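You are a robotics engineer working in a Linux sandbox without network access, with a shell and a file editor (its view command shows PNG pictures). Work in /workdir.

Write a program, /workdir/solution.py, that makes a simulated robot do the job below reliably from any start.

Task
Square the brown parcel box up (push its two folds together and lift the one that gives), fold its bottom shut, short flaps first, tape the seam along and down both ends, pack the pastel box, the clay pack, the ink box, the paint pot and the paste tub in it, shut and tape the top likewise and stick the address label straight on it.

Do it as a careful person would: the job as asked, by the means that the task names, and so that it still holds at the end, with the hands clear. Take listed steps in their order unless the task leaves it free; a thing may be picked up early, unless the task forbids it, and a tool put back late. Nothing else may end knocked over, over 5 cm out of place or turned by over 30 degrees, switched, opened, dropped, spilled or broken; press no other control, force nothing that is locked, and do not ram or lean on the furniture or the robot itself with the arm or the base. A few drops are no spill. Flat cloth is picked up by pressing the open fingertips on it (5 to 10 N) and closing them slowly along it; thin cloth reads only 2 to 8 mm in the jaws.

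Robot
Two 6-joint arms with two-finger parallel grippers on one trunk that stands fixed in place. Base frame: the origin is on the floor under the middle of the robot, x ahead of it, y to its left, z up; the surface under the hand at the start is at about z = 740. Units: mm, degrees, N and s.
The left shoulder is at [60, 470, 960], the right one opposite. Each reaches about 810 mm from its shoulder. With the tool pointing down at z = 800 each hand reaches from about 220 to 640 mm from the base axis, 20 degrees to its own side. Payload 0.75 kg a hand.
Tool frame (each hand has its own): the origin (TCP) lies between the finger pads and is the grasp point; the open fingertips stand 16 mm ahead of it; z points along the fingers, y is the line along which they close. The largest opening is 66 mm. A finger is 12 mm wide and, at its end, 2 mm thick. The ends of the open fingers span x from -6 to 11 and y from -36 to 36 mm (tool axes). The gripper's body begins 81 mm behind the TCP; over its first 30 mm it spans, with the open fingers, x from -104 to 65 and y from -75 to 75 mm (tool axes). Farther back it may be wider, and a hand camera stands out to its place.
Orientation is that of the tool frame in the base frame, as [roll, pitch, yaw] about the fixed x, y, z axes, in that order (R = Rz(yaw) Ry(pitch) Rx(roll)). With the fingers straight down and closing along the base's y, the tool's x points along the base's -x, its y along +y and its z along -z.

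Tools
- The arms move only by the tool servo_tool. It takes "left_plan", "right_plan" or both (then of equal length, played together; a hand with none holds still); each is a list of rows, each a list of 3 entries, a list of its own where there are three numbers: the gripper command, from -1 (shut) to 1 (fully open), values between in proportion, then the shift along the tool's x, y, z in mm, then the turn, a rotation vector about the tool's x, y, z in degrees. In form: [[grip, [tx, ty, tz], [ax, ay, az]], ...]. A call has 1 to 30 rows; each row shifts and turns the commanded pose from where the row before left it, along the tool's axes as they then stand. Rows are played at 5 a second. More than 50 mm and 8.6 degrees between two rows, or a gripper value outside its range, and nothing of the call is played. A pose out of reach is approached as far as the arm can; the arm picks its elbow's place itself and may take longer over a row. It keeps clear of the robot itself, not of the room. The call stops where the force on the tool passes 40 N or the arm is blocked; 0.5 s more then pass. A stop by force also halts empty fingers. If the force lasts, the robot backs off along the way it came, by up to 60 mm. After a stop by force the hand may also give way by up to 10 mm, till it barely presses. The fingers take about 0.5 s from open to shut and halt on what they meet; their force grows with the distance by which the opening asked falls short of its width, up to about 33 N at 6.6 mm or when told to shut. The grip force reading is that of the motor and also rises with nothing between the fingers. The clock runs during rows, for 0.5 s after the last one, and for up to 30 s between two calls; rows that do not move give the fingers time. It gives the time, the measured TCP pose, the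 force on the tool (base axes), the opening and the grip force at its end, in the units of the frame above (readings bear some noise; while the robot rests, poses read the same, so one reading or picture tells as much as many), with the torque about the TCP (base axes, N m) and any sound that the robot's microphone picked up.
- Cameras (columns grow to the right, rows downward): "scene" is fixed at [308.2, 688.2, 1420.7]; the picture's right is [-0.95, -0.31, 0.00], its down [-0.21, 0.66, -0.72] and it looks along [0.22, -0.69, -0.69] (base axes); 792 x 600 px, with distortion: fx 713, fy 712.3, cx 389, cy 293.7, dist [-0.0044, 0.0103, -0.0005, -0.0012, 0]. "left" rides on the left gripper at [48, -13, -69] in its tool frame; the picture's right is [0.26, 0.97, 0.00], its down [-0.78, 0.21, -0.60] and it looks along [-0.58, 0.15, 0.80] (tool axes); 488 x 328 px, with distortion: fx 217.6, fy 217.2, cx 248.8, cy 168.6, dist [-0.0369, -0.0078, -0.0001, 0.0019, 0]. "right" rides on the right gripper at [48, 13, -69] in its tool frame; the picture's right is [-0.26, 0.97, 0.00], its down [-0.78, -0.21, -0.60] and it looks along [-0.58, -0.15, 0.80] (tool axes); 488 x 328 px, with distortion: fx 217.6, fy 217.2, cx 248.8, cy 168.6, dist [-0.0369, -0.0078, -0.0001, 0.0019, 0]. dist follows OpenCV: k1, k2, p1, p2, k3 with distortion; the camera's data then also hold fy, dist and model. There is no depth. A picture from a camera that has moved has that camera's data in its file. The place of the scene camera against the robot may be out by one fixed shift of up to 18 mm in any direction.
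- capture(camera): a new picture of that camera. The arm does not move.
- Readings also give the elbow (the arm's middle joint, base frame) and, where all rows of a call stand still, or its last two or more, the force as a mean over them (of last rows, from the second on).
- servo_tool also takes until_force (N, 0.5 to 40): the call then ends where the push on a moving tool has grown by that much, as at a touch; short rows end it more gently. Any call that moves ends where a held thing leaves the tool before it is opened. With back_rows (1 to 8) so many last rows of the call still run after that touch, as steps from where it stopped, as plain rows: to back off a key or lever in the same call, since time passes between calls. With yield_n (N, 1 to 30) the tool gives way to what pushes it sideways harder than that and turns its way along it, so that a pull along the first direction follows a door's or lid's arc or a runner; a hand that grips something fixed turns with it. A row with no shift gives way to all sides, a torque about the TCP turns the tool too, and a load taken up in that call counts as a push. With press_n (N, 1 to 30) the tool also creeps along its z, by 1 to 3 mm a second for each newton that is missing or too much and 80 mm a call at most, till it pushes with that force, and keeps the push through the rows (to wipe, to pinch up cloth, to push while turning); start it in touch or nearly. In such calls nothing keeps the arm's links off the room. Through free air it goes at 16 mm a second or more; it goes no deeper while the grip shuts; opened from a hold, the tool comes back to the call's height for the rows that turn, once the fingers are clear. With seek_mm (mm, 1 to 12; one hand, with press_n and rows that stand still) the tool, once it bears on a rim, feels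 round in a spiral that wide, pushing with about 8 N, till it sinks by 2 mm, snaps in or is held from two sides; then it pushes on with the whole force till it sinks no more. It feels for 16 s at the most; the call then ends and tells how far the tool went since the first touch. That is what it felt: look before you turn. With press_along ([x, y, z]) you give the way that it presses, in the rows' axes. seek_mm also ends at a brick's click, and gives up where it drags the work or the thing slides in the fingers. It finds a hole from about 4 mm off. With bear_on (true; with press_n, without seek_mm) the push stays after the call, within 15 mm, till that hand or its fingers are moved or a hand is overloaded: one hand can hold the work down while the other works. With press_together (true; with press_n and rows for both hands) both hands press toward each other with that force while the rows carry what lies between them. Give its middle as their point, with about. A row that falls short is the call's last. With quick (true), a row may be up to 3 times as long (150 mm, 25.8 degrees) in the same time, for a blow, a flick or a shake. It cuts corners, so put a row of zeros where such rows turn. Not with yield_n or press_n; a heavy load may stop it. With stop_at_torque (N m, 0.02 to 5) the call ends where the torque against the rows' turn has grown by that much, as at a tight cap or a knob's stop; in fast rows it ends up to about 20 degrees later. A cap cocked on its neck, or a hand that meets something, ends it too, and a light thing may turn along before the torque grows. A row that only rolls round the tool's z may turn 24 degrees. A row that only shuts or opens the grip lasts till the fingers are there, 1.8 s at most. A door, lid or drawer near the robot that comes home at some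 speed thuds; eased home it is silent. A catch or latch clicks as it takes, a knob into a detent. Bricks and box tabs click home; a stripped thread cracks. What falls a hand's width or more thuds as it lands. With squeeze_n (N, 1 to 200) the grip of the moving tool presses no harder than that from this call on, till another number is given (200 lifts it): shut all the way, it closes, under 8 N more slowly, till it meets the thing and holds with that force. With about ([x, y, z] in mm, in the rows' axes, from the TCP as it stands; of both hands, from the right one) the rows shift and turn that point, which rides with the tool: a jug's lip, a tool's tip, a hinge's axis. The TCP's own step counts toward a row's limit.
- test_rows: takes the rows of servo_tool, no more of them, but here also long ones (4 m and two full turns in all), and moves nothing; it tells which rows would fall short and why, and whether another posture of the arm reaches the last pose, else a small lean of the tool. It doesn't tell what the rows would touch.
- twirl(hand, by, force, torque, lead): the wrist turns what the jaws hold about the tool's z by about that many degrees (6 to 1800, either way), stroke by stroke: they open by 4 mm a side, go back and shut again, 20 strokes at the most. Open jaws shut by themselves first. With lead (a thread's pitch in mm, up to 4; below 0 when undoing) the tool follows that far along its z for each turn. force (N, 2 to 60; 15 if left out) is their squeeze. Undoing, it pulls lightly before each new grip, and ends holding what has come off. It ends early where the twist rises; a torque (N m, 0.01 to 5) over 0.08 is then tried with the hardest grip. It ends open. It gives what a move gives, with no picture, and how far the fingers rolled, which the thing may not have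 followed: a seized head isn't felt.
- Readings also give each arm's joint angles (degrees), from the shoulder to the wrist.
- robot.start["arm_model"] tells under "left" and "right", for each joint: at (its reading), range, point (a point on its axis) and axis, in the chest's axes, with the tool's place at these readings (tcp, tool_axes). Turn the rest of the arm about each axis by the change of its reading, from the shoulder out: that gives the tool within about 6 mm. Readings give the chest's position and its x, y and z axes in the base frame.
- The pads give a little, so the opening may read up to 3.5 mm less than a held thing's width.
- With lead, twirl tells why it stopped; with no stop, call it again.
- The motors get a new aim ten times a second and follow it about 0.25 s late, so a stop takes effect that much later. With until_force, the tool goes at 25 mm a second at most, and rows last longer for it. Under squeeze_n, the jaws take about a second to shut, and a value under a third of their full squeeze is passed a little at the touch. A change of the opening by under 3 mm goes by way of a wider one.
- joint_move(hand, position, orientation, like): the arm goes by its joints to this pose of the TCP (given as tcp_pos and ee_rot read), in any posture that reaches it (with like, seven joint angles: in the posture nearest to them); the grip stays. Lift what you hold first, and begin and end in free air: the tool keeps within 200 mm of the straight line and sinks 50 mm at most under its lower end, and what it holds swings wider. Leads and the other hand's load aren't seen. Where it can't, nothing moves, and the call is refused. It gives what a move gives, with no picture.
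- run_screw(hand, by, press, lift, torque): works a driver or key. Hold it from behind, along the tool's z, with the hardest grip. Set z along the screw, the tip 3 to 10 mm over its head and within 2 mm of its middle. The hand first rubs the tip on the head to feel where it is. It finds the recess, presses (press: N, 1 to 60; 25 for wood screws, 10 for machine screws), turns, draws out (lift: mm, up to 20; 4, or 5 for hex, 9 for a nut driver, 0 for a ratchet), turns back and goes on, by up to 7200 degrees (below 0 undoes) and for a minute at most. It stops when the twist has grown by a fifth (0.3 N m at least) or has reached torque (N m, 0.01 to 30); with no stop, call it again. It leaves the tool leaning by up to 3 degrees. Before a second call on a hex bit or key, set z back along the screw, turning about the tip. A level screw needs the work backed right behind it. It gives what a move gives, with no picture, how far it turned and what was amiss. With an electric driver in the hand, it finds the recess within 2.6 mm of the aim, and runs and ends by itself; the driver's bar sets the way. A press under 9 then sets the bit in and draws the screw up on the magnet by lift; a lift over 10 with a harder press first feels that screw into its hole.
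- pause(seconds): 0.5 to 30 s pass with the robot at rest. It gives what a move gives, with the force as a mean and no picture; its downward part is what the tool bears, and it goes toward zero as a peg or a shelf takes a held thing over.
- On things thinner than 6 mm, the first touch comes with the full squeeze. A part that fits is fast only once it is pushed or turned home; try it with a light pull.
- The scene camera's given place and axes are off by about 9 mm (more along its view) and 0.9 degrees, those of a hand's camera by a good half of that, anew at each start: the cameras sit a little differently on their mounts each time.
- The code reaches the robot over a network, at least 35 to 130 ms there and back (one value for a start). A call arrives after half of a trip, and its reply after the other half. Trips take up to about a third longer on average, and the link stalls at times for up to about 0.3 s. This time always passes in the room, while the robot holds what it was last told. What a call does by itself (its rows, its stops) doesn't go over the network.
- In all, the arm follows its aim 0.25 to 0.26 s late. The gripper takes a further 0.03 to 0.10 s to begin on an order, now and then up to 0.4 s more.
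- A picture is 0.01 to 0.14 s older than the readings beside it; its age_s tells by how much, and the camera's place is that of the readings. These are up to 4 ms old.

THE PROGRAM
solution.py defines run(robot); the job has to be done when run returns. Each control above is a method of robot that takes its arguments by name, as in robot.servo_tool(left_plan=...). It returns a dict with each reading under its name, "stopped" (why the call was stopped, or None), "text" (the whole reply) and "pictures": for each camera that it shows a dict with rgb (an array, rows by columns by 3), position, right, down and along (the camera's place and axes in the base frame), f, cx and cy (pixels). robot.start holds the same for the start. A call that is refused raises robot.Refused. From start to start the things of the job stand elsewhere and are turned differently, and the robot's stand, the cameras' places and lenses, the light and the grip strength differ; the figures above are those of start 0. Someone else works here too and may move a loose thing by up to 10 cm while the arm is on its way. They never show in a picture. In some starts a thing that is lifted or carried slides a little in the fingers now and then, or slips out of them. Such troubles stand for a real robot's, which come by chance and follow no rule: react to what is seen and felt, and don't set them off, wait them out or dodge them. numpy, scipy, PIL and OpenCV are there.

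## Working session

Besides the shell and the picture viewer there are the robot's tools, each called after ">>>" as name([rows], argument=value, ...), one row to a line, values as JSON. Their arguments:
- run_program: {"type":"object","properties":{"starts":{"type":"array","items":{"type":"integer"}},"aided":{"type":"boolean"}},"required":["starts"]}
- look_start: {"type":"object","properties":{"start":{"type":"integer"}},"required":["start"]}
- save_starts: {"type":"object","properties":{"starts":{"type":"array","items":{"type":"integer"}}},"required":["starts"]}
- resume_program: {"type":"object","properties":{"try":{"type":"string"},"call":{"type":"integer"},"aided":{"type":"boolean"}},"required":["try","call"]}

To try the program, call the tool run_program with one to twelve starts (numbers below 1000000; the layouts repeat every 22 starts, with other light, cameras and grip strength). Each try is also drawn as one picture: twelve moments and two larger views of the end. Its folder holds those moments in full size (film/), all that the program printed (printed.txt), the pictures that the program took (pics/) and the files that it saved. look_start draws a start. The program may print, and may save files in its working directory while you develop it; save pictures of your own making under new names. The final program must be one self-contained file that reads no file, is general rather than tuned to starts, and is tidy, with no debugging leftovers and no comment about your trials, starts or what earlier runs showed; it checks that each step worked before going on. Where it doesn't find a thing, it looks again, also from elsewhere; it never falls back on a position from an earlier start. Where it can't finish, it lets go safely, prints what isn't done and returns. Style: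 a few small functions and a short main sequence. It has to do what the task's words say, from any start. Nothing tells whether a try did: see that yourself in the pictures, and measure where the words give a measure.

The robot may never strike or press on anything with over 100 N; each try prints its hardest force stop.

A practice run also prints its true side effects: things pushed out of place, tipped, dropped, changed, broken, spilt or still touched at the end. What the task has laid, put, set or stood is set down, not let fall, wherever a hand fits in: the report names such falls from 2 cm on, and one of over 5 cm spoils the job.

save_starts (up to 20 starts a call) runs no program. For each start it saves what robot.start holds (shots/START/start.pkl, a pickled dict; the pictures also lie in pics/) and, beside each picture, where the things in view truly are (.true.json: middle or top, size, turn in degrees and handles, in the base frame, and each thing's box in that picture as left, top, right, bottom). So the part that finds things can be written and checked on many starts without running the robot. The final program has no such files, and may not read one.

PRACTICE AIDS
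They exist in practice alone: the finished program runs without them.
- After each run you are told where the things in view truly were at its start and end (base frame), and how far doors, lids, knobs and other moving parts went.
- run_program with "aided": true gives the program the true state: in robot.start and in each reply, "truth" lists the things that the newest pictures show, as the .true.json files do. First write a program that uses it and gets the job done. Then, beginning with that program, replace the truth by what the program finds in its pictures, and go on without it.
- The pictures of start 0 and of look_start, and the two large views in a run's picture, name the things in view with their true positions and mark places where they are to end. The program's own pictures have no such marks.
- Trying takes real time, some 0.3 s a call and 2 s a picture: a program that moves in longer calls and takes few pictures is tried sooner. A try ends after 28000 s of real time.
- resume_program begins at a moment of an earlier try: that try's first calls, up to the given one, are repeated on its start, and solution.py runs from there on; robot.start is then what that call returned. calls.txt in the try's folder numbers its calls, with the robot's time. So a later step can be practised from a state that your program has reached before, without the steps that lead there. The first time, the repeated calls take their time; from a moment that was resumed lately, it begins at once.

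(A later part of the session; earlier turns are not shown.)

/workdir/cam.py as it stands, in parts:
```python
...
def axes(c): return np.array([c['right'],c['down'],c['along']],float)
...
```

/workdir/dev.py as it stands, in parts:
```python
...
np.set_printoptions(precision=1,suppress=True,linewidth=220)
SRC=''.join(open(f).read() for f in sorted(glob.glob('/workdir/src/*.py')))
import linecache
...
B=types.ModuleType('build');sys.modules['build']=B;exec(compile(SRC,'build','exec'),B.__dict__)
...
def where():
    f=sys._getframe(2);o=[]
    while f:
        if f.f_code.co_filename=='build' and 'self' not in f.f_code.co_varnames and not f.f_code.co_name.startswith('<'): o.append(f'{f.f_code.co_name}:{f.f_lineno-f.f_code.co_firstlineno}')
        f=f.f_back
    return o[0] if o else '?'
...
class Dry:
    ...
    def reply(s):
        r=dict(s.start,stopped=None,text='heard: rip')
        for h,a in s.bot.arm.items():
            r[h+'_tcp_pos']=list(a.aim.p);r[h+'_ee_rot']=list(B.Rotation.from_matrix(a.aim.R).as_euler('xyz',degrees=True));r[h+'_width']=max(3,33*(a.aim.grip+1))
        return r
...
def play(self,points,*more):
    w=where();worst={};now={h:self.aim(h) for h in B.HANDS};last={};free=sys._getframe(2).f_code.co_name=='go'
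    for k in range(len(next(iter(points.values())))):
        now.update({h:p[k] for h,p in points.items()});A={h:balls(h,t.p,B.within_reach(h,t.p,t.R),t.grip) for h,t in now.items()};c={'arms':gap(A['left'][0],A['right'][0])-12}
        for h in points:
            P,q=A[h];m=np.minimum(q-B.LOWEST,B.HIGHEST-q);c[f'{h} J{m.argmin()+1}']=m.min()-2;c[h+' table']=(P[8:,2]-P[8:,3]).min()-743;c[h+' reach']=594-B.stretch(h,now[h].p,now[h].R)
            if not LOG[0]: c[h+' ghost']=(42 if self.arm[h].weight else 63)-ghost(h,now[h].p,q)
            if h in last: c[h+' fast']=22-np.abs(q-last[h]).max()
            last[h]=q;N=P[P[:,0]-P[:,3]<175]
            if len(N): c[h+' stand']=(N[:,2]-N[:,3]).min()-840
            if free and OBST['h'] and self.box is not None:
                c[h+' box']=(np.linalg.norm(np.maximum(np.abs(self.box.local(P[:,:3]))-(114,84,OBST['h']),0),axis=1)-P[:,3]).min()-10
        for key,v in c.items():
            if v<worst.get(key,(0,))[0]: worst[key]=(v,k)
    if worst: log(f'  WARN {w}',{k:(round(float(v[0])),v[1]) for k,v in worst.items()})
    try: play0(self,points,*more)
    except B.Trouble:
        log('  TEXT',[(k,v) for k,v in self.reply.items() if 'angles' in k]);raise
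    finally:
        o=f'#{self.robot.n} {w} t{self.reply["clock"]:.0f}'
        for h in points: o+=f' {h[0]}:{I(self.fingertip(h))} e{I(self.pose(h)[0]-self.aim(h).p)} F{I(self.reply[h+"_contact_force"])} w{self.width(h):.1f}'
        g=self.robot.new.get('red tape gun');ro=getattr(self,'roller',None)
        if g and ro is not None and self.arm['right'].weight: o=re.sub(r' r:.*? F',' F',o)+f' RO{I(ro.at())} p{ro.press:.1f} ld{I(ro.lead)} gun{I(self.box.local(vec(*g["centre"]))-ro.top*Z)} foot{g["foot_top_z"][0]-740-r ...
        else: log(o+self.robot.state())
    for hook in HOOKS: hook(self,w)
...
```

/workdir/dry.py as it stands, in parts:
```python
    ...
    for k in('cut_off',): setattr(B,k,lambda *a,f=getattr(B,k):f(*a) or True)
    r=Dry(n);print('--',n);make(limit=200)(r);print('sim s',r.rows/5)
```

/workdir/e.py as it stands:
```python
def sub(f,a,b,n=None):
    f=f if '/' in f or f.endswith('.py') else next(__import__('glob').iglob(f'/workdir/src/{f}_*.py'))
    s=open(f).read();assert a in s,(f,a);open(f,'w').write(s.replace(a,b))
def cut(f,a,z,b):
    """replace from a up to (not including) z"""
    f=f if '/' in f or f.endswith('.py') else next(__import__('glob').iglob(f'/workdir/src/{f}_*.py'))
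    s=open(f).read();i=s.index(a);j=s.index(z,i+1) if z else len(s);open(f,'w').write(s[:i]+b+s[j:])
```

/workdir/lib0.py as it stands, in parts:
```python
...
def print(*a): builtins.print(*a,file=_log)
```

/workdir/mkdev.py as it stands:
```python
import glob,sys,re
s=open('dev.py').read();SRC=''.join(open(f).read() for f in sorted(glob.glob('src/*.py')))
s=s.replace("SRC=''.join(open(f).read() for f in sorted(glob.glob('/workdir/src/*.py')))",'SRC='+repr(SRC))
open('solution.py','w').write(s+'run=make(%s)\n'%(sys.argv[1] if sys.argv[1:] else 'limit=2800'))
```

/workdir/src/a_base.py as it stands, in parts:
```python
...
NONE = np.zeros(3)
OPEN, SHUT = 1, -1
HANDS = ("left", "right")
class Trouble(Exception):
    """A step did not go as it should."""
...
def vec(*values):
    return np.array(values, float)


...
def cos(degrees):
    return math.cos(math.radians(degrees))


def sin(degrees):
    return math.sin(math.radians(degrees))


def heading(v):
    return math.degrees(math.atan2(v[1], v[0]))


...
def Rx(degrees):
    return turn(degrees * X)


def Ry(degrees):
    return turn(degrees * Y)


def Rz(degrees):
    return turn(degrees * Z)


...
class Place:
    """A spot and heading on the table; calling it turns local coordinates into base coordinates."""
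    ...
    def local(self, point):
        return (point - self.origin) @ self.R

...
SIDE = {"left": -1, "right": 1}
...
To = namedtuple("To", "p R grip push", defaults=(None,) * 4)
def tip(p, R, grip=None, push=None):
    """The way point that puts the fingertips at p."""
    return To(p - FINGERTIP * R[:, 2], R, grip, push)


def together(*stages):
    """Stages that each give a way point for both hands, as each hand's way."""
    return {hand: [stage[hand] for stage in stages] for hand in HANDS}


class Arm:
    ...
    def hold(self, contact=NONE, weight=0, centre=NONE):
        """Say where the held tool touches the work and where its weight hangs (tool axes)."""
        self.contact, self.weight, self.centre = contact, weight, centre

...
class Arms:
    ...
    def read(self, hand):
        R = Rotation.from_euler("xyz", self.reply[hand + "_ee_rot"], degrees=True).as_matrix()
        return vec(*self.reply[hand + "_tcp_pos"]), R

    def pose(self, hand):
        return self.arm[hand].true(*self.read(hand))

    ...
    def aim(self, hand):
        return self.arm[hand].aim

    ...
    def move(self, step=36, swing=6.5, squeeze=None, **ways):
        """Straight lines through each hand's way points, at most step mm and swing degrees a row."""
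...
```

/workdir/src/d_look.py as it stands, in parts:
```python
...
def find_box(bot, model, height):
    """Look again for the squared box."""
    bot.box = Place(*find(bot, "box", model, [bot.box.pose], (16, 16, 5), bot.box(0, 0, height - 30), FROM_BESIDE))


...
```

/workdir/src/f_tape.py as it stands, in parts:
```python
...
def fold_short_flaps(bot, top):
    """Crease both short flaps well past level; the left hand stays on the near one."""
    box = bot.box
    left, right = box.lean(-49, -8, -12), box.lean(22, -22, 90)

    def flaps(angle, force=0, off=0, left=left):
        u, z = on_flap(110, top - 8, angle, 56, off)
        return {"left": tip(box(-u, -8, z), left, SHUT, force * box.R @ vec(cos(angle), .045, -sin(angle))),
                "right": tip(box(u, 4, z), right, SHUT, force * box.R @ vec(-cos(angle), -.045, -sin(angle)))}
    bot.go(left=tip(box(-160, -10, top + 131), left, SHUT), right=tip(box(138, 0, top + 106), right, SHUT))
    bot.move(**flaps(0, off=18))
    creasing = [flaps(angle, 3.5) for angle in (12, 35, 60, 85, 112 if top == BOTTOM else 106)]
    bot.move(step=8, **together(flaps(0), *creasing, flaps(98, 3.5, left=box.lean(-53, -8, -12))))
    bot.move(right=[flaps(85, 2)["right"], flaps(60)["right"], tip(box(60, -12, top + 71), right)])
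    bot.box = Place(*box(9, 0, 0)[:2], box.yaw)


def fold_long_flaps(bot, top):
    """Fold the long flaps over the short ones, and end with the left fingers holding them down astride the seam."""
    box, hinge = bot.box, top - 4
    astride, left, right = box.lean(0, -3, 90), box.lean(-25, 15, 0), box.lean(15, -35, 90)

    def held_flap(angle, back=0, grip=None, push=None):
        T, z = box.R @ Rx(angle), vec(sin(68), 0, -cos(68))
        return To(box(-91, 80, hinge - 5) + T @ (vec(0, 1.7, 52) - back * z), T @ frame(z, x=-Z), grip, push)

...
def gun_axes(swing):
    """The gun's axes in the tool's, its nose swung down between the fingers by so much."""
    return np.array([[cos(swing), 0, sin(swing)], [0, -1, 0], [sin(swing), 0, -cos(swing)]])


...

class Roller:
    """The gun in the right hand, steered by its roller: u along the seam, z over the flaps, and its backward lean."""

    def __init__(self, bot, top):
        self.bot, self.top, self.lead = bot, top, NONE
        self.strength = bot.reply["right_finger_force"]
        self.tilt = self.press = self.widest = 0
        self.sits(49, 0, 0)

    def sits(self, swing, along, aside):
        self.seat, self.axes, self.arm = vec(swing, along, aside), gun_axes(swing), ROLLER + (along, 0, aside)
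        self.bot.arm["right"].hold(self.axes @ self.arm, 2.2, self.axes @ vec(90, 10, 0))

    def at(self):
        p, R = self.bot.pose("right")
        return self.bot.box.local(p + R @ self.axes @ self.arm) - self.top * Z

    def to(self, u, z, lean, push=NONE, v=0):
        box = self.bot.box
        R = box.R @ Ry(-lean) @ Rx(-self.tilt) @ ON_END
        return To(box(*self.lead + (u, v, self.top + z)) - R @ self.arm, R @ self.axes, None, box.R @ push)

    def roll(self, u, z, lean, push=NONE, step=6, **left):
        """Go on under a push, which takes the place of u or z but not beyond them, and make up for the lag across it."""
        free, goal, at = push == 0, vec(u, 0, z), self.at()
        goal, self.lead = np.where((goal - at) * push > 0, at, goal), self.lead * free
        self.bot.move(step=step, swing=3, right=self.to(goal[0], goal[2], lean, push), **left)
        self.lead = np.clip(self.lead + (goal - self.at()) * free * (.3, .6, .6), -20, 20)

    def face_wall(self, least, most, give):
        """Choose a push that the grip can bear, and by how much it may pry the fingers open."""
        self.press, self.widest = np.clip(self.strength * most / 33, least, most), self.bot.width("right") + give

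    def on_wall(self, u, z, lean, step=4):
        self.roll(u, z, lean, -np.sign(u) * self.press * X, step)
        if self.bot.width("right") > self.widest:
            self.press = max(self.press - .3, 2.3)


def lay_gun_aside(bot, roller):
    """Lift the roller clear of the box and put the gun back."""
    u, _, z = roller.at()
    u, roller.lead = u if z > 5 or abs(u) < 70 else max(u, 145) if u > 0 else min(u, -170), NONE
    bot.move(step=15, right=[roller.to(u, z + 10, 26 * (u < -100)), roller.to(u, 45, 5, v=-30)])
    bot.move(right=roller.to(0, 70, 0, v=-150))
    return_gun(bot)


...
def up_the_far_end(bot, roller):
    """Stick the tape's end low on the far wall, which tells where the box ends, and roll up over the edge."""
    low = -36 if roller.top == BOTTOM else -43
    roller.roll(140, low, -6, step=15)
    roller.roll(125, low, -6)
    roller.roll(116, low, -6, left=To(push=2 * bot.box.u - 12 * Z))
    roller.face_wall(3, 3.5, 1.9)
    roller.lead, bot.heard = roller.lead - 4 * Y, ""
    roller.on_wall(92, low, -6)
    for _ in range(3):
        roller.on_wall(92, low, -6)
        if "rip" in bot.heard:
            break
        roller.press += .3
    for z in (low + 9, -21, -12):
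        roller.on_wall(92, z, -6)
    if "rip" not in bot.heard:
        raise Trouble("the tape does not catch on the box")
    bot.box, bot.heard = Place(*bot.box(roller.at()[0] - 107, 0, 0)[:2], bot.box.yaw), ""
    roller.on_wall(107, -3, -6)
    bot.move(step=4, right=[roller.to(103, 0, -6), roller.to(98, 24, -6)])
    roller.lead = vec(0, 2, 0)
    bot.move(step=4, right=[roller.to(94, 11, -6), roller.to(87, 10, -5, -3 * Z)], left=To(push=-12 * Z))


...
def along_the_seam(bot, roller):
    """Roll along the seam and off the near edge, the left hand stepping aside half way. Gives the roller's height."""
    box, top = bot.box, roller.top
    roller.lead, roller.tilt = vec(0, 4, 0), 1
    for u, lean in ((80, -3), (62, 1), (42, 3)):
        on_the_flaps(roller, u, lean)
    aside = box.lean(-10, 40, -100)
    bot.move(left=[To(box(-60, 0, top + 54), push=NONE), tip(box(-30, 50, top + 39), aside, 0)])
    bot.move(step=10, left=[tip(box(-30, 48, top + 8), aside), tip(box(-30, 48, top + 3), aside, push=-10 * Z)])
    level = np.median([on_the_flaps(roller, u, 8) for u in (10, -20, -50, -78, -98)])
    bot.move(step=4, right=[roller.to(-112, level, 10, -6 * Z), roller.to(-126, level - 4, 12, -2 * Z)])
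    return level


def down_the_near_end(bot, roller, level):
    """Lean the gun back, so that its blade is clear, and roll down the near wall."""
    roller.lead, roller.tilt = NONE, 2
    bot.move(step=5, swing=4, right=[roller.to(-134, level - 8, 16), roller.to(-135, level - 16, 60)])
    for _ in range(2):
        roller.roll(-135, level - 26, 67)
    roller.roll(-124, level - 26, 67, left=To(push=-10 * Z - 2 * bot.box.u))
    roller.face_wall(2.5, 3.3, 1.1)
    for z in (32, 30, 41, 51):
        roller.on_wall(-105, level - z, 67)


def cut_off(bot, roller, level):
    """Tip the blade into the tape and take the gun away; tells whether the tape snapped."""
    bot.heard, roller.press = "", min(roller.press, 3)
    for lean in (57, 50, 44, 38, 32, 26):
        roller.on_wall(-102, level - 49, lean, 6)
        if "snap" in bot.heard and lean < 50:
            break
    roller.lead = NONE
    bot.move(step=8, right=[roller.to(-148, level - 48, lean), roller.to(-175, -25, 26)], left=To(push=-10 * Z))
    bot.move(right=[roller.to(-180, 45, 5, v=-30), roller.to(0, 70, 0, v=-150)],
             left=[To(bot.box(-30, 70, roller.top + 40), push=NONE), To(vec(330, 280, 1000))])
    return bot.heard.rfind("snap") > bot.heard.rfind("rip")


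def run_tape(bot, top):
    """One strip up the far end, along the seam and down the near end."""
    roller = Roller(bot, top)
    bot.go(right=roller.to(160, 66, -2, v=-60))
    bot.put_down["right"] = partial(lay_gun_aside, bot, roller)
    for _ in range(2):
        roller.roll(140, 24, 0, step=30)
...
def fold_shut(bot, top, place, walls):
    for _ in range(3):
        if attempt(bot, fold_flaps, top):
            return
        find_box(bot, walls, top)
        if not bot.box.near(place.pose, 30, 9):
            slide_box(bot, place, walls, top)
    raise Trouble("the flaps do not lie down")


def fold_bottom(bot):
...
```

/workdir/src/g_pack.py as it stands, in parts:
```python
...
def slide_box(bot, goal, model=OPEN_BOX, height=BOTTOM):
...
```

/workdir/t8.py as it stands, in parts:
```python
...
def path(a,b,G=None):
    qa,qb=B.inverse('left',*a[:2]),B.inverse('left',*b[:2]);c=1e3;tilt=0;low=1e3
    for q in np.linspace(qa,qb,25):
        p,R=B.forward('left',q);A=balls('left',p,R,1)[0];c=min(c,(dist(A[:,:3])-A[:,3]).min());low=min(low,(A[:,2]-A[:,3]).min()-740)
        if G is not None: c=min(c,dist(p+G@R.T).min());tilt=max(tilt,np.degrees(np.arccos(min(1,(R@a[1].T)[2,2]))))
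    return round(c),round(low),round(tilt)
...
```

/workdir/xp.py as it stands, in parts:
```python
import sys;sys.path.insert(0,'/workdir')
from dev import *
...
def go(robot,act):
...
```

```bash
cd /workdir && cat > /tmp/p.py <<'E'
from e import *
cut('f','class Roller:','def lay_gun_aside','''class Roller:
    """The gun in the right hand, steered by its roller: u along the seam, z over the flaps, and its backward lean."""

    def __init__(self, bot, top):
        self.bot, self.top, self.lead = bot, top, NONE
        self.strength = bot.reply["right_finger_force"]
        self.tilt = 0
        self.sits(49, 0, 0)

    def sits(self, swing, along, aside, twist=0):
        self.seat, self.arm = vec(swing, along, aside), ROLLER + (along, 0, aside)
        self.axes = Rz(twist) @ gun_axes(swing)
        self.bot.arm["right"].hold(self.axes @ self.arm, 2.2, self.axes @ vec(90, 10, 0))

    def at(self):
        p, R = self.bot.pose("right")
        return self.bot.box.local(p + R @ self.axes @ self.arm) - self.top * Z

    def to(self, u, z, lean, push=NONE, v=0):
        box = self.bot.box
        R = box.R @ Ry(-lean) @ Rx(-self.tilt) @ ON_END
        return To(box(*self.lead + (u, v, self.top + z)) - R @ self.arm, R @ self.axes.T, None, box.R @ push)

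    def roll(self, u, z, lean, push=NONE, step=6, **left):
        """Go on under a push, which takes the place of u or z but not beyond them, and make up for the lag across it."""
        free, goal, at = push == 0, vec(u, 0, z), self.at()
        goal, self.lead = np.where((goal - at) * push > 0, at, goal), self.lead * free
        self.bot.move(step=step, swing=3, right=self.to(goal[0], goal[2], lean, push), **left)
        self.lead = np.clip(self.lead + (goal - self.at()) * free * (.3, .6, .6), -20, 20)

    def on_wall(self, u, z, lean, force, step=4):
        self.roll(u, z, lean, -np.sign(u) * force * X, step)


''')
cut('f','    roller.face_wall(3, 3.5, 1.9)','    bot.move(step=4, right=[roller.to(103, 0, -6)','''    force, widest = np.clip(roller.strength / 9.4, 3, 3.5), bot.width("right") + 1.9
    roller.lead, bot.heard = roller.lead - 4 * Y, ""
    roller.on_wall(92, low, -6, force)
    for _ in range(3):
        roller.on_wall(92, low, -6, force)
        if "rip" in bot.heard:
            break
        force += .3
    for z in (low + 9, -21, -12):
        force -= .2 * (bot.width("right") > widest)
        roller.on_wall(92, z, -6, force)
    if "rip" not in bot.heard:
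        raise Trouble("the tape does not catch on the box")
    bot.box, bot.heard = Place(*bot.box(roller.at()[0] - 107, 0, 0)[:2], bot.box.yaw), ""
    roller.on_wall(107, -3, -6, force)
''')
cut('f','def down_the_near_end','    bot.move(step=8, right=[roller.to(-148','''def down_the_near_end(bot, roller, level):
    """Lean the gun back, so that its blade is clear, and roll down the near wall until tape is heard to come off."""
    def press(depth, force):
        """The push twists the handle and pries the fingers open; the wrist turns along to keep the roller flat."""
        roller.on_wall(-105, level - depth, lean, force)
        roller.sits(*roller.seat, SIGN * np.interp(bot.width("right") - width, (0, 1.3, 3.8), (0, 8, 18)))
    roller.lead, roller.tilt, lean = NONE, 0, 71 if roller.top == BOTTOM else 68
    bot.move(step=5, swing=4, right=[roller.to(-134, level - 8, 16), roller.to(-135, level - 16, 60)])
    for _ in range(2):
        roller.roll(-135, level - 26, lean)
    width = bot.width("right")
    roller.roll(-124, level - 26, lean, left=To(push=-10 * Z - 2 * bot.box.u))
    for force in (3.5, 4.2):
        for depth in (31, 31, 32):
            press(depth, force)
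        bot.heard = ""
        for depth in (40, 48, 55):
            press(depth, force)
        if "rip" in bot.heard:
            break


def cut_off(bot, roller, level):
    """Tip the blade into the tape and take the gun away; tells whether the tape snapped."""
    bot.heard = ""
    for lean in (57, 50, 44, 38, 32, 26):
        roller.on_wall(-102, level - 52, lean, np.clip(roller.strength / 10, 2.3, 3), 6)
        if "snap" in bot.heard and lean < 50:
            break
    roller.lead = NONE
    roller.sits(*roller.seat)
''')
sub('f','''    aside = box.lean(-10, 40, -100)
    bot.move(left=[To(box(-60, 0, top + 54), push=NONE), tip(box(-30, 50, top + 39), aside, 0)])
    bot.move(step=10, left=[tip(box(-30, 48, top + 8), aside), tip(box(-30, 48, top + 3), aside, push=-10 * Z)])''','''    aside = box.lean(-10, 44, -100)
    bot.move(left=[To(box(-60, 0, top + 54), push=NONE), tip(box(-30, 57, top + 39), aside, 0)])
    bot.move(step=10, left=[tip(box(-30, 55, top + 8), aside), tip(box(-30, 55, top + 3), aside, push=-10 * Z)])''')
sub('f','''    bot.move(right=[flaps(85, 2)["right"]''','''    if any(np.linalg.norm(bot.pose(hand)[0] - bot.aim(hand).p) > 30 for hand in HANDS):
        raise Trouble("the short flaps do not give")
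    bot.move(right=[flaps(85, 2)["right"]''')
sub('f','''def fold_long_flaps(''','''def spread_long_flaps(bot, top):
    """Bend the long flaps outward: one that leans in keeps the short ones from folding."""
    def inside(v, z, force=0):
        return {hand: tip(box(side * 20, -side * v, top + z), box.lean(side * 15, -side * 25, 45 + side * 45), SHUT,
                          -side * force * box.v) for hand, side in SIDE.items()}
    box = bot.box
    bot.go(**inside(75, 140))
    bot.move(step=12, **together(inside(50, 100), inside(50, 52), inside(70, 52), inside(104, 46, 3), inside(70, 70), inside(75, 140)))


def fold_long_flaps(''')
sub('f','''            slide_box(bot, place, walls, top)
    raise Trouble("the flaps do not lie down")''','''            slide_box(bot, place, walls, top)
        spread_long_flaps(bot, top)
        find_box(bot, walls, top)
    raise Trouble("the flaps do not lie down")''')
import numpy as np
exec(open('src/a_base.py').read())
import re
ON_END=eval(re.search(r'ON_END = (.*?)(  +#.*)?\n',''.join(open(f).read() for f in sorted(__import__('glob').glob('src/*.py'))))[1])
ax=np.array([[cos(49), 0, sin(49)], [0, -1, 0], [sin(49), 0, -cos(49)]]);T=Ry(-67)@ON_END@ax
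d=T@Rz(10)@ax@vec(194,-29,10.5)-T@ax@vec(194,-29,10.5);G=T@Rz(10)@ax;print(d,heading(G[:,0]),np.degrees(np.arccos(G[2,2])))
sub('f','SIGN * ','' if d[2]<0 else '-')
E
PYTHONPATH=. python3 /tmp/p.py; cat > /tmp/d2.py <<'E'
import re
s=open('/workdir/dry.py').read().replace("r=Dry(n)","f0=B.fold_short_flaps;B.fold_flaps=lambda b,t,f=B.fold_flaps:(B.spread_long_flaps(b,t),f(b,t));r=Dry(n)")
exec(s)
E
NOMALLOC=1 python3 /tmp/d2.py 14 2>&1 | cut -c1-160 | head -20; cat > solution.py <<'E'
import sys;sys.path.insert(0,'/workdir')
from xp import *
from build import *
def act(bot,roller,level):
    bot.move(step=4, right=[roller.to(-112, level, 10, -6 * Z), roller.to(-126, level - 4, 12, -2 * Z)])
    down_the_near_end(bot,roller,level)
    cut_off(bot,roller,level)
def run(robot): go(robot,act)
E
```

```text
-- 14
 WARN spread_long_flaps:6 {'left reach': (-7 19) 'left ghost': (-37 19)}
 WARN spread_long_flaps:7 {'left reach': (-12 22) 'left ghost': (-37 22)}
 WARN fold_short_flaps:9 {'left reach': (-2 0) 'left ghost': (-5 0)}
 WARN fold_long_flaps:20 {'arms': (0 12)}
EXC NameError("name 'SIGN' is not defined") ['tape_bottom:1501' 'tape_seam:1459' 'attempt:799' 'run_tape:1424' 'down_the_near_end:1390' 'press:1381']
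sim s 277.2Traceback (most recent call last):
  File "/tmp/p.py", line 110, in <module>
    exec(open('src/a_base.py').read())
    ~~~~^^^^^^^^^^^^^^^^^^^^^^^^^^^^^^
  File "<string>", line 8, in <module>
ModuleNotFoundError: No module named 'cv2'
```

```bash
cd /workdir && NOMALLOC=1 python3 - <<'E'
import dev
from e import sub
from build import *
ax=gun_axes(49);T=Ry(-67)@ON_END@ax
d=T@Rz(10)@ax@ROLLER-T@ax@ROLLER;G=T@Rz(10)@ax;print(d,heading(G[:,0]),np.degrees(np.arccos(G[2,2])))
sub('f','SIGN * ','' if d[2]<0 else '-')
sub('f','''        return {hand: tip(box(side * 20, -side * v, top + z), box.lean(side * 15, -side * 25, 45 + side * 45), SHUT,
                          -side * force * box.v) for hand, side in SIDE.items()}
''','''        return {"left": tip(box(-25, v, top + z), box.lean(-35, 20, 0), SHUT, force * box.v),
                "right": tip(box(-25, -v, top + z), box.lean(15, -30, 90), SHUT, -force * box.v)}
''')
E
NOMALLOC=1 python3 /tmp/d2.py 14 2>&1 | cut -c1-160 | head -20
```

```text
[-13.3   5.4 -19.4] 0.4953945070904719 96.75918733491557
-- 14
 WARN fold_long_flaps:20 {'arms': (0 12)}
 WARN fold_long_flaps:20 {'arms': (0 12)}
 WARN press:2 {'right stand': (-3 1)}
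DONE 8s
sim s 839.0
```

>>> resume_program(try="096_start58", call=152, aided=true)

```text
start 58: the program ran to its end; ended at 306 s after 2 calls; force stops 0; side effects: pc carton front bottom is still touched; pc gun is still touched; picture: runs/099_start58/film.png
truly, at the start (base frame, mm): brown parcel box middle [465.0, 25.0, 742.0], turned -90.0 degrees; pastel box middle [519.0, 267.0, 757.0], turned 114.0 degrees; brown parcel box inside top [425.0, 25.0, 823.0], turned -90.0 degrees; clay pack middle [610.0, 259.0, 760.0], turned 114.0 degrees; ink box middle [685.0, 287.0, 773.0], turned 114.0 degrees; paint pot middle [568.0, 355.0, 769.0], turned -156.0 degrees; paste tub middle [647.0, 374.0, 764.0], turned -156.0 degrees; address label middle [679.0, -130.0, 815.0], turned -90.0 degrees; brown parcel box back bottom flap middle [379.0, -135.0, 751.0], turned to 0.0 degrees (shut 90.0, open 0.0); brown parcel box front bottom flap middle [379.0, 25.0, 742.0], turned to 0.0 degrees (shut 90.0, open 0.0); brown parcel box left bottom flap middle [383.0, 55.0, 748.0], turned to 0.0 degrees (shut 90.0, open 0.0); brown parcel box back wall middle [465.0, -135.0, 751.0], turned to 178.0 degrees (shut 90.0, open 0.0); brown parcel box left wall middle [465.0, 55.0, 748.0], turned to 2.0 degrees (shut 90.0, open 0.0); brown parcel box back top flap middle [551.0, -135.0, 751.0], turned to 0.0 degrees (shut 90.0, open 0.0); brown parcel box front top flap middle [551.0, 25.0, 742.0], turned to 0.0 degrees (shut 90.0, open 0.0); brown parcel box left top flap middle [547.0, 55.0, 748.0], turned to 0.0 degrees (shut 90.0, open 0.0)
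truly, at the end (base frame, mm): brown parcel box middle [452.0, -19.0, 866.0], turned 144.0 degrees; pastel box middle [519.0, 267.0, 757.0], turned 114.0 degrees; brown parcel box inside top [405.0, -86.0, 906.0], turned 144.0 degrees; clay pack middle [610.0, 259.0, 760.0], turned 114.0 degrees; ink box middle [685.0, 287.0, 773.0], turned 114.0 degrees; paint pot middle [568.0, 355.0, 769.0], turned -156.0 degrees; paste tub middle [647.0, 374.0, 764.0], turned -156.0 degrees; address label middle [679.0, -130.0, 815.0], turned -90.0 degrees; brown parcel box front bottom flap middle [429.0, -52.0, 912.0], turned to 90.3 degrees (shut 90.0, open 0.0); brown parcel box right bottom flap middle [345.0, -44.0, 908.0], turned to 90.0 degrees (shut 90.0, open 0.0); red tape gun middle [308.0, -16.0, 1067.0], turned -51.0 degrees; brown parcel box back bottom flap middle [378.0, -118.0, 912.0], turned to 90.0 degrees (shut 90.0, open 0.0); brown parcel box right wall middle [313.0, -20.0, 866.0], turned to 89.0 degrees (shut 90.0, open 0.0); brown parcel box front top flap middle [451.0, -21.0, 780.0], turned to 2.2 degrees (shut 90.0, open 0.0); brown parcel box back wall middle [355.0, -151.0, 866.0], turned to 91.0 degrees (shut 90.0, open 0.0); brown parcel box left wall middle [494.0, -150.0, 866.0], turned to 89.0 degrees (shut 90.0, open 0.0)
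truly, parts that move: brown parcel box back bottom flap turns from 90 (shut) to 0 (open) degrees: 0 at the start, 0 to 90 on the way, 90 at the end; brown parcel box front bottom flap turns from 90 (shut) to 0 (open) degrees: 0 at the start, 0 to 90.3 on the way, 90.3 at the end; brown parcel box left bottom flap turns from 90 (shut) to 0 (open) degrees: 0 at the start, 0 to 0 on the way, 0 at the end; brown parcel box back wall turns from 90 (shut) to 0 (open) degrees: 178 at the start, 91 to 178 on the way, 91 at the end; brown parcel box left wall turns from 90 (shut) to 0 (open) degrees: 2 at the start, 2 to 89 on the way, 89 at the end; brown parcel box back top flap turns from 90 (shut) to 0 (open) degrees: 0 at the start, 0 to 0 on the way, 0 at the end; brown parcel box front top flap turns from 90 (shut) to 0 (open) degrees: 0 at the start, 0 to 2.2 on the way, 2.2 at the end; brown parcel box left top flap turns from 90 (shut) to 0 (open) degrees: 0 at the start, 0 to 0 on the way, 0 at the end
096_start58 strength 23.7 level 16.62546114640145
EXC trial AttributeError("'Roller' object has no attribute 'press'")
REXC AttributeError("'Roller' object has no attribute 'press'") ['trial:20' 'act:5' 'move:284' 'play:91']
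```

```bash
cd /workdir && sed -i 's/ p{ro.press:.1f}/ p{ro.strength:.0f}/' dev.py && grep -c "ro.strength" dev.py
```

```text
1
```

>>> resume_program(try="096_start58", call=152, aided=true)

```text
start 58: the program ran to its end; ended at 347 s after 22 calls; force stops 0; side effects: pc gun is still touched; picture: runs/100_start58/film.png
truly, at the start (base frame, mm): brown parcel box middle [465.0, 25.0, 742.0], turned -90.0 degrees; pastel box middle [519.0, 267.0, 757.0], turned 114.0 degrees; brown parcel box inside top [425.0, 25.0, 823.0], turned -90.0 degrees; clay pack middle [610.0, 259.0, 760.0], turned 114.0 degrees; ink box middle [685.0, 287.0, 773.0], turned 114.0 degrees; paint pot middle [568.0, 355.0, 769.0], turned -156.0 degrees; paste tub middle [647.0, 374.0, 764.0], turned -156.0 degrees; address label middle [679.0, -130.0, 815.0], turned -90.0 degrees; brown parcel box back bottom flap middle [379.0, -135.0, 751.0], turned to 0.0 degrees (shut 90.0, open 0.0); brown parcel box front bottom flap middle [379.0, 25.0, 742.0], turned to 0.0 degrees (shut 90.0, open 0.0); brown parcel box left bottom flap middle [383.0, 55.0, 748.0], turned to 0.0 degrees (shut 90.0, open 0.0); brown parcel box back wall middle [465.0, -135.0, 751.0], turned to 178.0 degrees (shut 90.0, open 0.0); brown parcel box left wall middle [465.0, 55.0, 748.0], turned to 2.0 degrees (shut 90.0, open 0.0); brown parcel box back top flap middle [551.0, -135.0, 751.0], turned to 0.0 degrees (shut 90.0, open 0.0); brown parcel box front top flap middle [551.0, 25.0, 742.0], turned to 0.0 degrees (shut 90.0, open 0.0); brown parcel box left top flap middle [547.0, 55.0, 748.0], turned to 0.0 degrees (shut 90.0, open 0.0)
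truly, at the end (base frame, mm): brown parcel box middle [453.0, -17.0, 866.0], turned 145.0 degrees; pastel box middle [519.0, 267.0, 757.0], turned 114.0 degrees; brown parcel box inside top [406.0, -83.0, 906.0], turned 145.0 degrees; clay pack middle [610.0, 259.0, 760.0], turned 114.0 degrees; ink box middle [685.0, 287.0, 773.0], turned 114.0 degrees; paint pot middle [568.0, 355.0, 769.0], turned -156.0 degrees; paste tub middle [647.0, 374.0, 764.0], turned -156.0 degrees; address label middle [679.0, -130.0, 815.0], turned -90.0 degrees; red tape gun middle [354.0, -236.0, 1118.0], turned 176.0 degrees; brown parcel box right bottom flap middle [346.0, -42.0, 908.0], turned to 90.0 degrees (shut 90.0, open 0.0); brown parcel box right wall middle [314.0, -18.0, 866.0], turned to 89.1 degrees (shut 90.0, open 0.0); brown parcel box front bottom flap middle [429.0, -50.0, 912.0], turned to 90.3 degrees (shut 90.0, open 0.0); brown parcel box back bottom flap middle [380.0, -115.0, 912.0], turned to 89.8 degrees (shut 90.0, open 0.0); brown parcel box right top flap middle [314.0, -17.0, 784.0], turned to 0.2 degrees (shut 90.0, open 0.0); brown parcel box back wall middle [356.0, -148.0, 866.0], turned to 90.9 degrees (shut 90.0, open 0.0); brown parcel box front top flap middle [452.0, -18.0, 780.0], turned to 1.8 degrees (shut 90.0, open 0.0)
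truly, parts that move: brown parcel box back bottom flap turns from 90 (shut) to 0 (open) degrees: 0 at the start, 0 to 90 on the way, 89.8 at the end; brown parcel box front bottom flap turns from 90 (shut) to 0 (open) degrees: 0 at the start, 0 to 90.3 on the way, 90.3 at the end; brown parcel box left bottom flap turns from 90 (shut) to 0 (open) degrees: 0 at the start, 0 to 0 on the way, 0 at the end; brown parcel box back wall turns from 90 (shut) to 0 (open) degrees: 178 at the start, 90.9 to 178 on the way, 90.9 at the end; brown parcel box left wall turns from 90 (shut) to 0 (open) degrees: 2 at the start, 2 to 89.1 on the way, 89.1 at the end; brown parcel box back top flap turns from 90 (shut) to 0 (open) degrees: 0 at the start, 0 to 0 on the way, 0 at the end; brown parcel box front top flap turns from 90 (shut) to 0 (open) degrees: 0 at the start, 0 to 2.7 on the way, 1.8 at the end; brown parcel box left top flap turns from 90 (shut) to 0 (open) degrees: 0 at the start, 0 to 0 on the way, 0 at the end
096_start58 strength 23.7 level 16.62546114640145
DONE 73s
R d-134,-5 w22.0 f-29 t91 y-1; d-130,-11 w22.0 f-36 t92 y0;R p-129,-8 w22.1 f-37 t93 y-1; p-128,-11 w22.1 f-40 t93 y-1; p-128,-13 w22.1 f-42 t92 y-2; p-128,-22 w22.1 f-52 t92 y-2;R p-127,-31 w22.2 f-62 t92 y-2; p-127,-39 w22.4 f-69 t92 y-2; c-122,-38 w23.0 f-71 t90 y-3; c-115,-37 w23.4 f-74 t90 y-3;S c-113,-38 w23.8 f-74 t90 y-3; c-168,-25 w23.5 f-56 t91 y0;LEN [68]
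```

```bash
cd /workdir && grep -n "def spread_long_flaps\|np.interp(bot.width\|aside = box.lean\|71 if roller" src/f_tape.py && NOMALLOC=1 python3 dry.py 14 20 2>&1 | cut -c1-140 | head; python3 mkdev.py "limit=2300" && tail -c 60 solution.py
```

```text
32:def spread_long_flaps(bot, top):
266:    aside = box.lean(-10, 44, -100)
279:        roller.sits(*roller.seat, np.interp(bot.width("right") - width, (0, 1.3, 3.8), (0, 8, 18)))
280:    roller.lead, roller.tilt, lean = NONE, 0, 71 if roller.top == BOTTOM else 68
-- 14
 WARN fold_long_flaps:20 {'arms': (0 12)}
 WARN fold_long_flaps:20 {'arms': (0 12)}
 WARN press:2 {'right stand': (-3 1)}
DONE 8s
sim s 826.6
-- 20
 WARN fold_long_flaps:20 {'arms': (0 12)}
 WARN fold_long_flaps:20 {'arms': (0 12)}
 WARN press:2 {'right stand': (-3 1)}
old_top':172,'tape_top':95,'label':95}
run=make(limit=2300)
```

>>> run_program(starts=[51,58,61,69,71,77,78,82,85,86,87,89], aided=true)

```text
start 51: the program ran to its end; ended at 841 s after 451 calls; force stops 0; side effects: none; picture: runs/101_start51/film.png
truly, at the start (base frame, mm): brown parcel box middle [480.0, -32.0, 742.0], turned -86.0 degrees; pastel box middle [655.0, 228.0, 757.0], turned -121.0 degrees; brown parcel box inside top [440.0, -35.0, 823.0], turned -86.0 degrees; clay pack middle [610.0, 309.0, 760.0], turned -121.0 degrees; ink box middle [544.0, 354.0, 773.0], turned -121.0 degrees; paint pot middle [555.0, 219.0, 769.0], turned -31.0 degrees; paste tub middle [495.0, 273.0, 764.0], turned -31.0 degrees; address label middle [721.0, -197.0, 815.0], turned -86.0 degrees; brown parcel box left bottom flap middle [395.0, -8.0, 748.0], turned to 0.0 degrees (shut 90.0, open 0.0); brown parcel box front bottom flap middle [393.0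, -39.0, 742.0], turned to 0.0 degrees (shut 90.0, open 0.0); brown parcel box back bottom flap middle [405.0, -198.0, 751.0], turned to 0.0 degrees (shut 90.0, open 0.0); brown parcel box left wall middle [477.0, -2.0, 748.0], turned to 2.0 degrees (shut 90.0, open 0.0); brown parcel box back wall middle [492.0, -192.0, 751.0], turned to 178.0 degrees (shut 90.0, open 0.0); brown parcel box left top flap middle [560.0, 4.0, 748.0], turned to 0.0 degrees (shut 90.0, open 0.0); brown parcel box front top flap middle [566.0, -26.0, 742.0], turned to 0.0 degrees (shut 90.0, open 0.0); brown parcel box back top flap middle [578.0, -185.0, 751.0], turned to 0.0 degrees (shut 90.0, open 0.0)
truly, at the end (base frame, mm): brown parcel box middle [446.0, 9.0, 866.0], turned 144.0 degrees; pastel box middle [655.0, 228.0, 757.0], turned -121.0 degrees; brown parcel box inside top [397.0, -57.0, 906.0], turned 144.0 degrees; clay pack middle [610.0, 309.0, 760.0], turned -121.0 degrees; ink box middle [544.0, 354.0, 773.0], turned -121.0 degrees; paint pot middle [555.0, 219.0, 769.0], turned -31.0 degrees; paste tub middle [495.0, 273.0, 764.0], turned -31.0 degrees; address label middle [721.0, -197.0, 815.0], turned -86.0 degrees; brown parcel box left bottom flap middle [454.0, -98.0, 908.0], turned to 90.0 degrees (shut 90.0, open 0.0); brown parcel box left wall middle [486.0, -122.0, 866.0], turned to 88.7 degrees (shut 90.0, open 0.0); brown parcel box right wall middle [306.0, 9.0, 866.0], turned to 88.7 degrees (shut 90.0, open 0.0); brown parcel box right bottom flap middle [338.0, -15.0, 908.0], turned to 90.0 degrees (shut 90.0, open 0.0); brown parcel box back bottom flap middle [370.0, -89.0, 912.0], turned to 89.9 degrees (shut 90.0, open 0.0); brown parcel box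 front bottom flap middle [422.0, -24.0, 912.0], turned to 90.3 degrees (shut 90.0, open 0.0); brown parcel box left top flap middle [486.0, -122.0, 784.0], turned to 0.0 degrees (shut 90.0, open 0.0); brown parcel box back wall middle [347.0, -122.0, 866.0], turned to 91.3 degrees (shut 90.0, open 0.0)
truly, parts that move: brown parcel box left bottom flap turns from 90 (shut) to 0 (open) degrees: 0 at the start, 0 to 114.4 on the way, 90 at the end; brown parcel box front bottom flap turns from 90 (shut) to 0 (open) degrees: 0 at the start, -4.5 to 90.3 on the way, 90.3 at the end; brown parcel box back bottom flap turns from 90 (shut) to 0 (open) degrees: 0 at the start, -9.1 to 90.3 on the way, 89.9 at the end; brown parcel box left wall turns from 90 (shut) to 0 (open) degrees: 2 at the start, 2 to 124.2 on the way, 88.7 at the end; brown parcel box back wall turns from 90 (shut) to 0 (open) degrees: 178 at the start, 55.8 to 178 on the way, 91.3 at the end; brown parcel box left top flap turns from 90 (shut) to 0 (open) degrees: 0 at the start, 0 to 0 on the way, 0 at the end; brown parcel box front top flap turns from 90 (shut) to 0 (open) degrees: 0 at the start, -1.9 to 4.3 on the way, 4.3 at the end; brown parcel box back top flap turns from 90 (shut) to 0 (open) degrees: 0 at the start, -4.1 to 3 on the way, -0.5 at the end
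Letting go to look again: the tape did not sound like one piece.
Letting go to look again: the tape did not sound like one piece.
Letting go to look again: the tape did not sound like one piece.
EXC tape_bottom Trouble('the tape does not stick from end to end')

start 58: the program ran to its end; ended at 968 s after 514 calls; force stops 0; side effects: none; picture: runs/101_start58/film.png
truly, at the start (base frame, mm): brown parcel box middle [465.0, 25.0, 742.0], turned -90.0 degrees; pastel box middle [519.0, 267.0, 757.0], turned 114.0 degrees; brown parcel box inside top [425.0, 25.0, 823.0], turned -90.0 degrees; clay pack middle [610.0, 259.0, 760.0], turned 114.0 degrees; ink box middle [685.0, 287.0, 773.0], turned 114.0 degrees; paint pot middle [568.0, 355.0, 769.0], turned -156.0 degrees; paste tub middle [647.0, 374.0, 764.0], turned -156.0 degrees; address label middle [679.0, -130.0, 815.0], turned -90.0 degrees; brown parcel box back bottom flap middle [379.0, -135.0, 751.0], turned to 0.0 degrees (shut 90.0, open 0.0); brown parcel box front bottom flap middle [379.0, 25.0, 742.0], turned to 0.0 degrees (shut 90.0, open 0.0); brown parcel box left bottom flap middle [383.0, 55.0, 748.0], turned to 0.0 degrees (shut 90.0, open 0.0); brown parcel box back wall middle [465.0, -135.0, 751.0], turned to 178.0 degrees (shut 90.0, open 0.0); brown parcel box left wall middle [465.0, 55.0, 748.0], turned to 2.0 degrees (shut 90.0, open 0.0); brown parcel box back top flap middle [551.0, -135.0, 751.0], turned to 0.0 degrees (shut 90.0, open 0.0); brown parcel box front top flap middle [551.0, 25.0, 742.0], turned to 0.0 degrees (shut 90.0, open 0.0); brown parcel box left top flap middle [547.0, 55.0, 748.0], turned to 0.0 degrees (shut 90.0, open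 0.0)
truly, at the end (base frame, mm): brown parcel box middle [402.0, 118.0, 787.0], turned -7.0 degrees; address label middle [397.0, -6.0, 835.0], turned -97.0 degrees; red tape gun middle [492.0, -338.0, 769.0], turned 0.0 degrees; brown parcel box front top flap middle [397.0, 77.0, 833.0], turned to 90.1 degrees (shut 90.0, open 0.0); brown parcel box left top flap middle [323.0, 45.0, 829.0], turned to 89.8 degrees (shut 90.0, open 0.0); brown parcel box back wall middle [384.0, -45.0, 787.0], turned to 90.6 degrees (shut 90.0, open 0.0); brown parcel box back top flap middle [389.0, -5.0, 833.0], turned to 89.9 degrees (shut 90.0, open 0.0); brown parcel box left wall middle [282.0, 50.0, 787.0], turned to 89.4 degrees (shut 90.0, open 0.0); teal t-shirt middle [674.0, -570.0, 775.0]; label feeder middle [705.0, -130.0, 777.0], turned -90.0 degrees; brown parcel box right top flap middle [464.0, 28.0, 829.0], turned to 89.8 degrees (shut 90.0, open 0.0); goods tray middle [592.0, 300.0, 745.0], turned 114.0 degrees; brown parcel box right wall middle [504.0, 23.0, 787.0], turned to 89.4 degrees (shut 90.0, open 0.0)
truly, parts that move: brown parcel box back bottom flap turns from 90 (shut) to 0 (open) degrees: 0 at the start, -10.2 to 90.3 on the way, 90 at the end; brown parcel box front bottom flap turns from 90 (shut) to 0 (open) degrees: 0 at the start, -5.3 to 90.3 on the way, 90 at the end; brown parcel box left bottom flap turns from 90 (shut) to 0 (open) degrees: 0 at the start, 0 to 114.1 on the way, 89.7 at the end; brown parcel box back wall turns from 90 (shut) to 0 (open) degrees: 178 at the start, 55.7 to 178 on the way, 90.6 at the end; brown parcel box left wall turns from 90 (shut) to 0 (open) degrees: 2 at the start, 2 to 124.3 on the way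, 89.4 at the end; brown parcel box back top flap turns from 90 (shut) to 0 (open) degrees: 0 at the start, -6.6 to 90.3 on the way, 89.9 at the end; brown parcel box front top flap turns from 90 (shut) to 0 (open) degrees: 0 at the start, -2.4 to 90.3 on the way, 90.1 at the end; brown parcel box left top flap turns from 90 (shut) to 0 (open) degrees: 0 at the start, -1.1 to 108.9 on the way, 89.8 at the end
DONE 1497s

start 61: the program ran to its end; ended at 1199 s after 657 calls; force stops 0; side effects: none; picture: runs/101_start61/film.png
truly, at the start (base frame, mm): brown parcel box middle [421.0, -75.0, 742.0], turned -108.0 degrees; pastel box middle [516.0, 298.0, 757.0], turned -80.0 degrees; brown parcel box inside top [384.0, -63.0, 823.0], turned -108.0 degrees; clay pack middle [429.0, 328.0, 760.0], turned -80.0 degrees; ink box middle [349.0, 320.0, 773.0], turned -80.0 degrees; paint pot middle [447.0, 225.0, 769.0], turned 10.0 degrees; paste tub middle [366.0, 226.0, 764.0], turned 10.0 degrees; address label middle [623.0, -315.0, 815.0], turned -120.0 degrees; brown parcel box back bottom flap middle [290.0, -201.0, 751.0], turned to 0.0 degrees (shut 90.0, open 0.0); brown parcel box front bottom flap middle [339.0, -48.0, 742.0], turned to 0.0 degrees (shut 90.0, open 0.0); brown parcel box left bottom flap middle [352.0, -21.0, 748.0], turned to 0.0 degrees (shut 90.0, open 0.0); brown parcel box back wall middle [372.0, -227.0, 751.0], turned to 178.0 degrees (shut 90.0, open 0.0); goods tray middle [437.0, 284.0, 745.0], turned -80.0 degrees; brown parcel box left wall middle [431.0, -46.0, 748.0], turned to 2.0 degrees (shut 90.0, open 0.0); brown parcel box right bottom flap middle [284.0, -230.0, 745.0], turned to -0.0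 degrees (shut 90.0, open 0.0); brown parcel box right wall middle [363.0, -256.0, 745.0], turned to 2.0 degrees (shut 90.0, open 0.0)
truly, at the end (base frame, mm): brown parcel box middle [399.0, 127.0, 787.0], turned -6.0 degrees; address label middle [394.0, 2.0, 835.0], turned -96.0 degrees; red tape gun middle [442.0, -509.0, 769.0], turned -14.0 degrees; goods tray middle [437.0, 284.0, 745.0], turned -80.0 degrees; brown parcel box front top flap middle [394.0, 87.0, 833.0], turned to 90.1 degrees (shut 90.0, open 0.0); brown parcel box left top flap middle [320.0, 54.0, 829.0], turned to 89.8 degrees (shut 90.0, open 0.0); label feeder middle [646.0, -328.0, 777.0], turned -120.0 degrees; brown parcel box left wall middle [280.0, 57.0, 787.0], turned to 89.2 degrees (shut 90.0, open 0.0); teal t-shirt middle [624.0, -720.0, 775.0]; brown parcel box right top flap middle [462.0, 38.0, 829.0], turned to 89.9 degrees (shut 90.0, open 0.0); brown parcel box back top flap middle [388.0, 5.0, 833.0], turned to 89.9 degrees (shut 90.0, open 0.0); brown parcel box right wall middle [502.0, 34.0, 787.0], turned to 89.2 degrees (shut 90.0, open 0.0); brown parcel box back bottom flap middle [388.0, 5.0, 742.0], turned to 90.0 degrees (shut 90.0, open 0.0)
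truly, parts that move: brown parcel box back bottom flap turns from 90 (shut) to 0 (open) degrees: 0 at the start, -10.1 to 90.3 on the way, 90 at the end; brown parcel box front bottom flap turns from 90 (shut) to 0 (open) degrees: 0 at the start, -3.3 to 90.3 on the way, 90 at the end; brown parcel box left bottom flap turns from 90 (shut) to 0 (open) degrees: 0 at the start, -0.2 to 116.3 on the way, 89.7 at the end; brown parcel box back wall turns from 90 (shut) to 0 (open) degrees: 178 at the start, 55.9 to 178 on the way, 90.8 at the end; brown parcel box left wall turns from 90 (shut) to 0 (open) degrees: 2 at the start, 2 to 124.1 on the way, 89.2 at the end; brown parcel box right bottom flap turns from 90 (shut) to 0 (open) degrees: -0 at the start, -0.5 to 108.5 on the way, 89.7 at the end; brown parcel box right wall turns from 90 (shut) to 0 (open) degrees: 2 at the start, 2 to 124.1 on the way, 89.2 at the end; brown parcel box right top flap turns from 90 (shut) to 0 (open) degrees: -0 at the start, -0 to 109.3 on the way, 89.9 at the end
Letting go to look again: the paste tub is no longer where it was.
DONE 1938s

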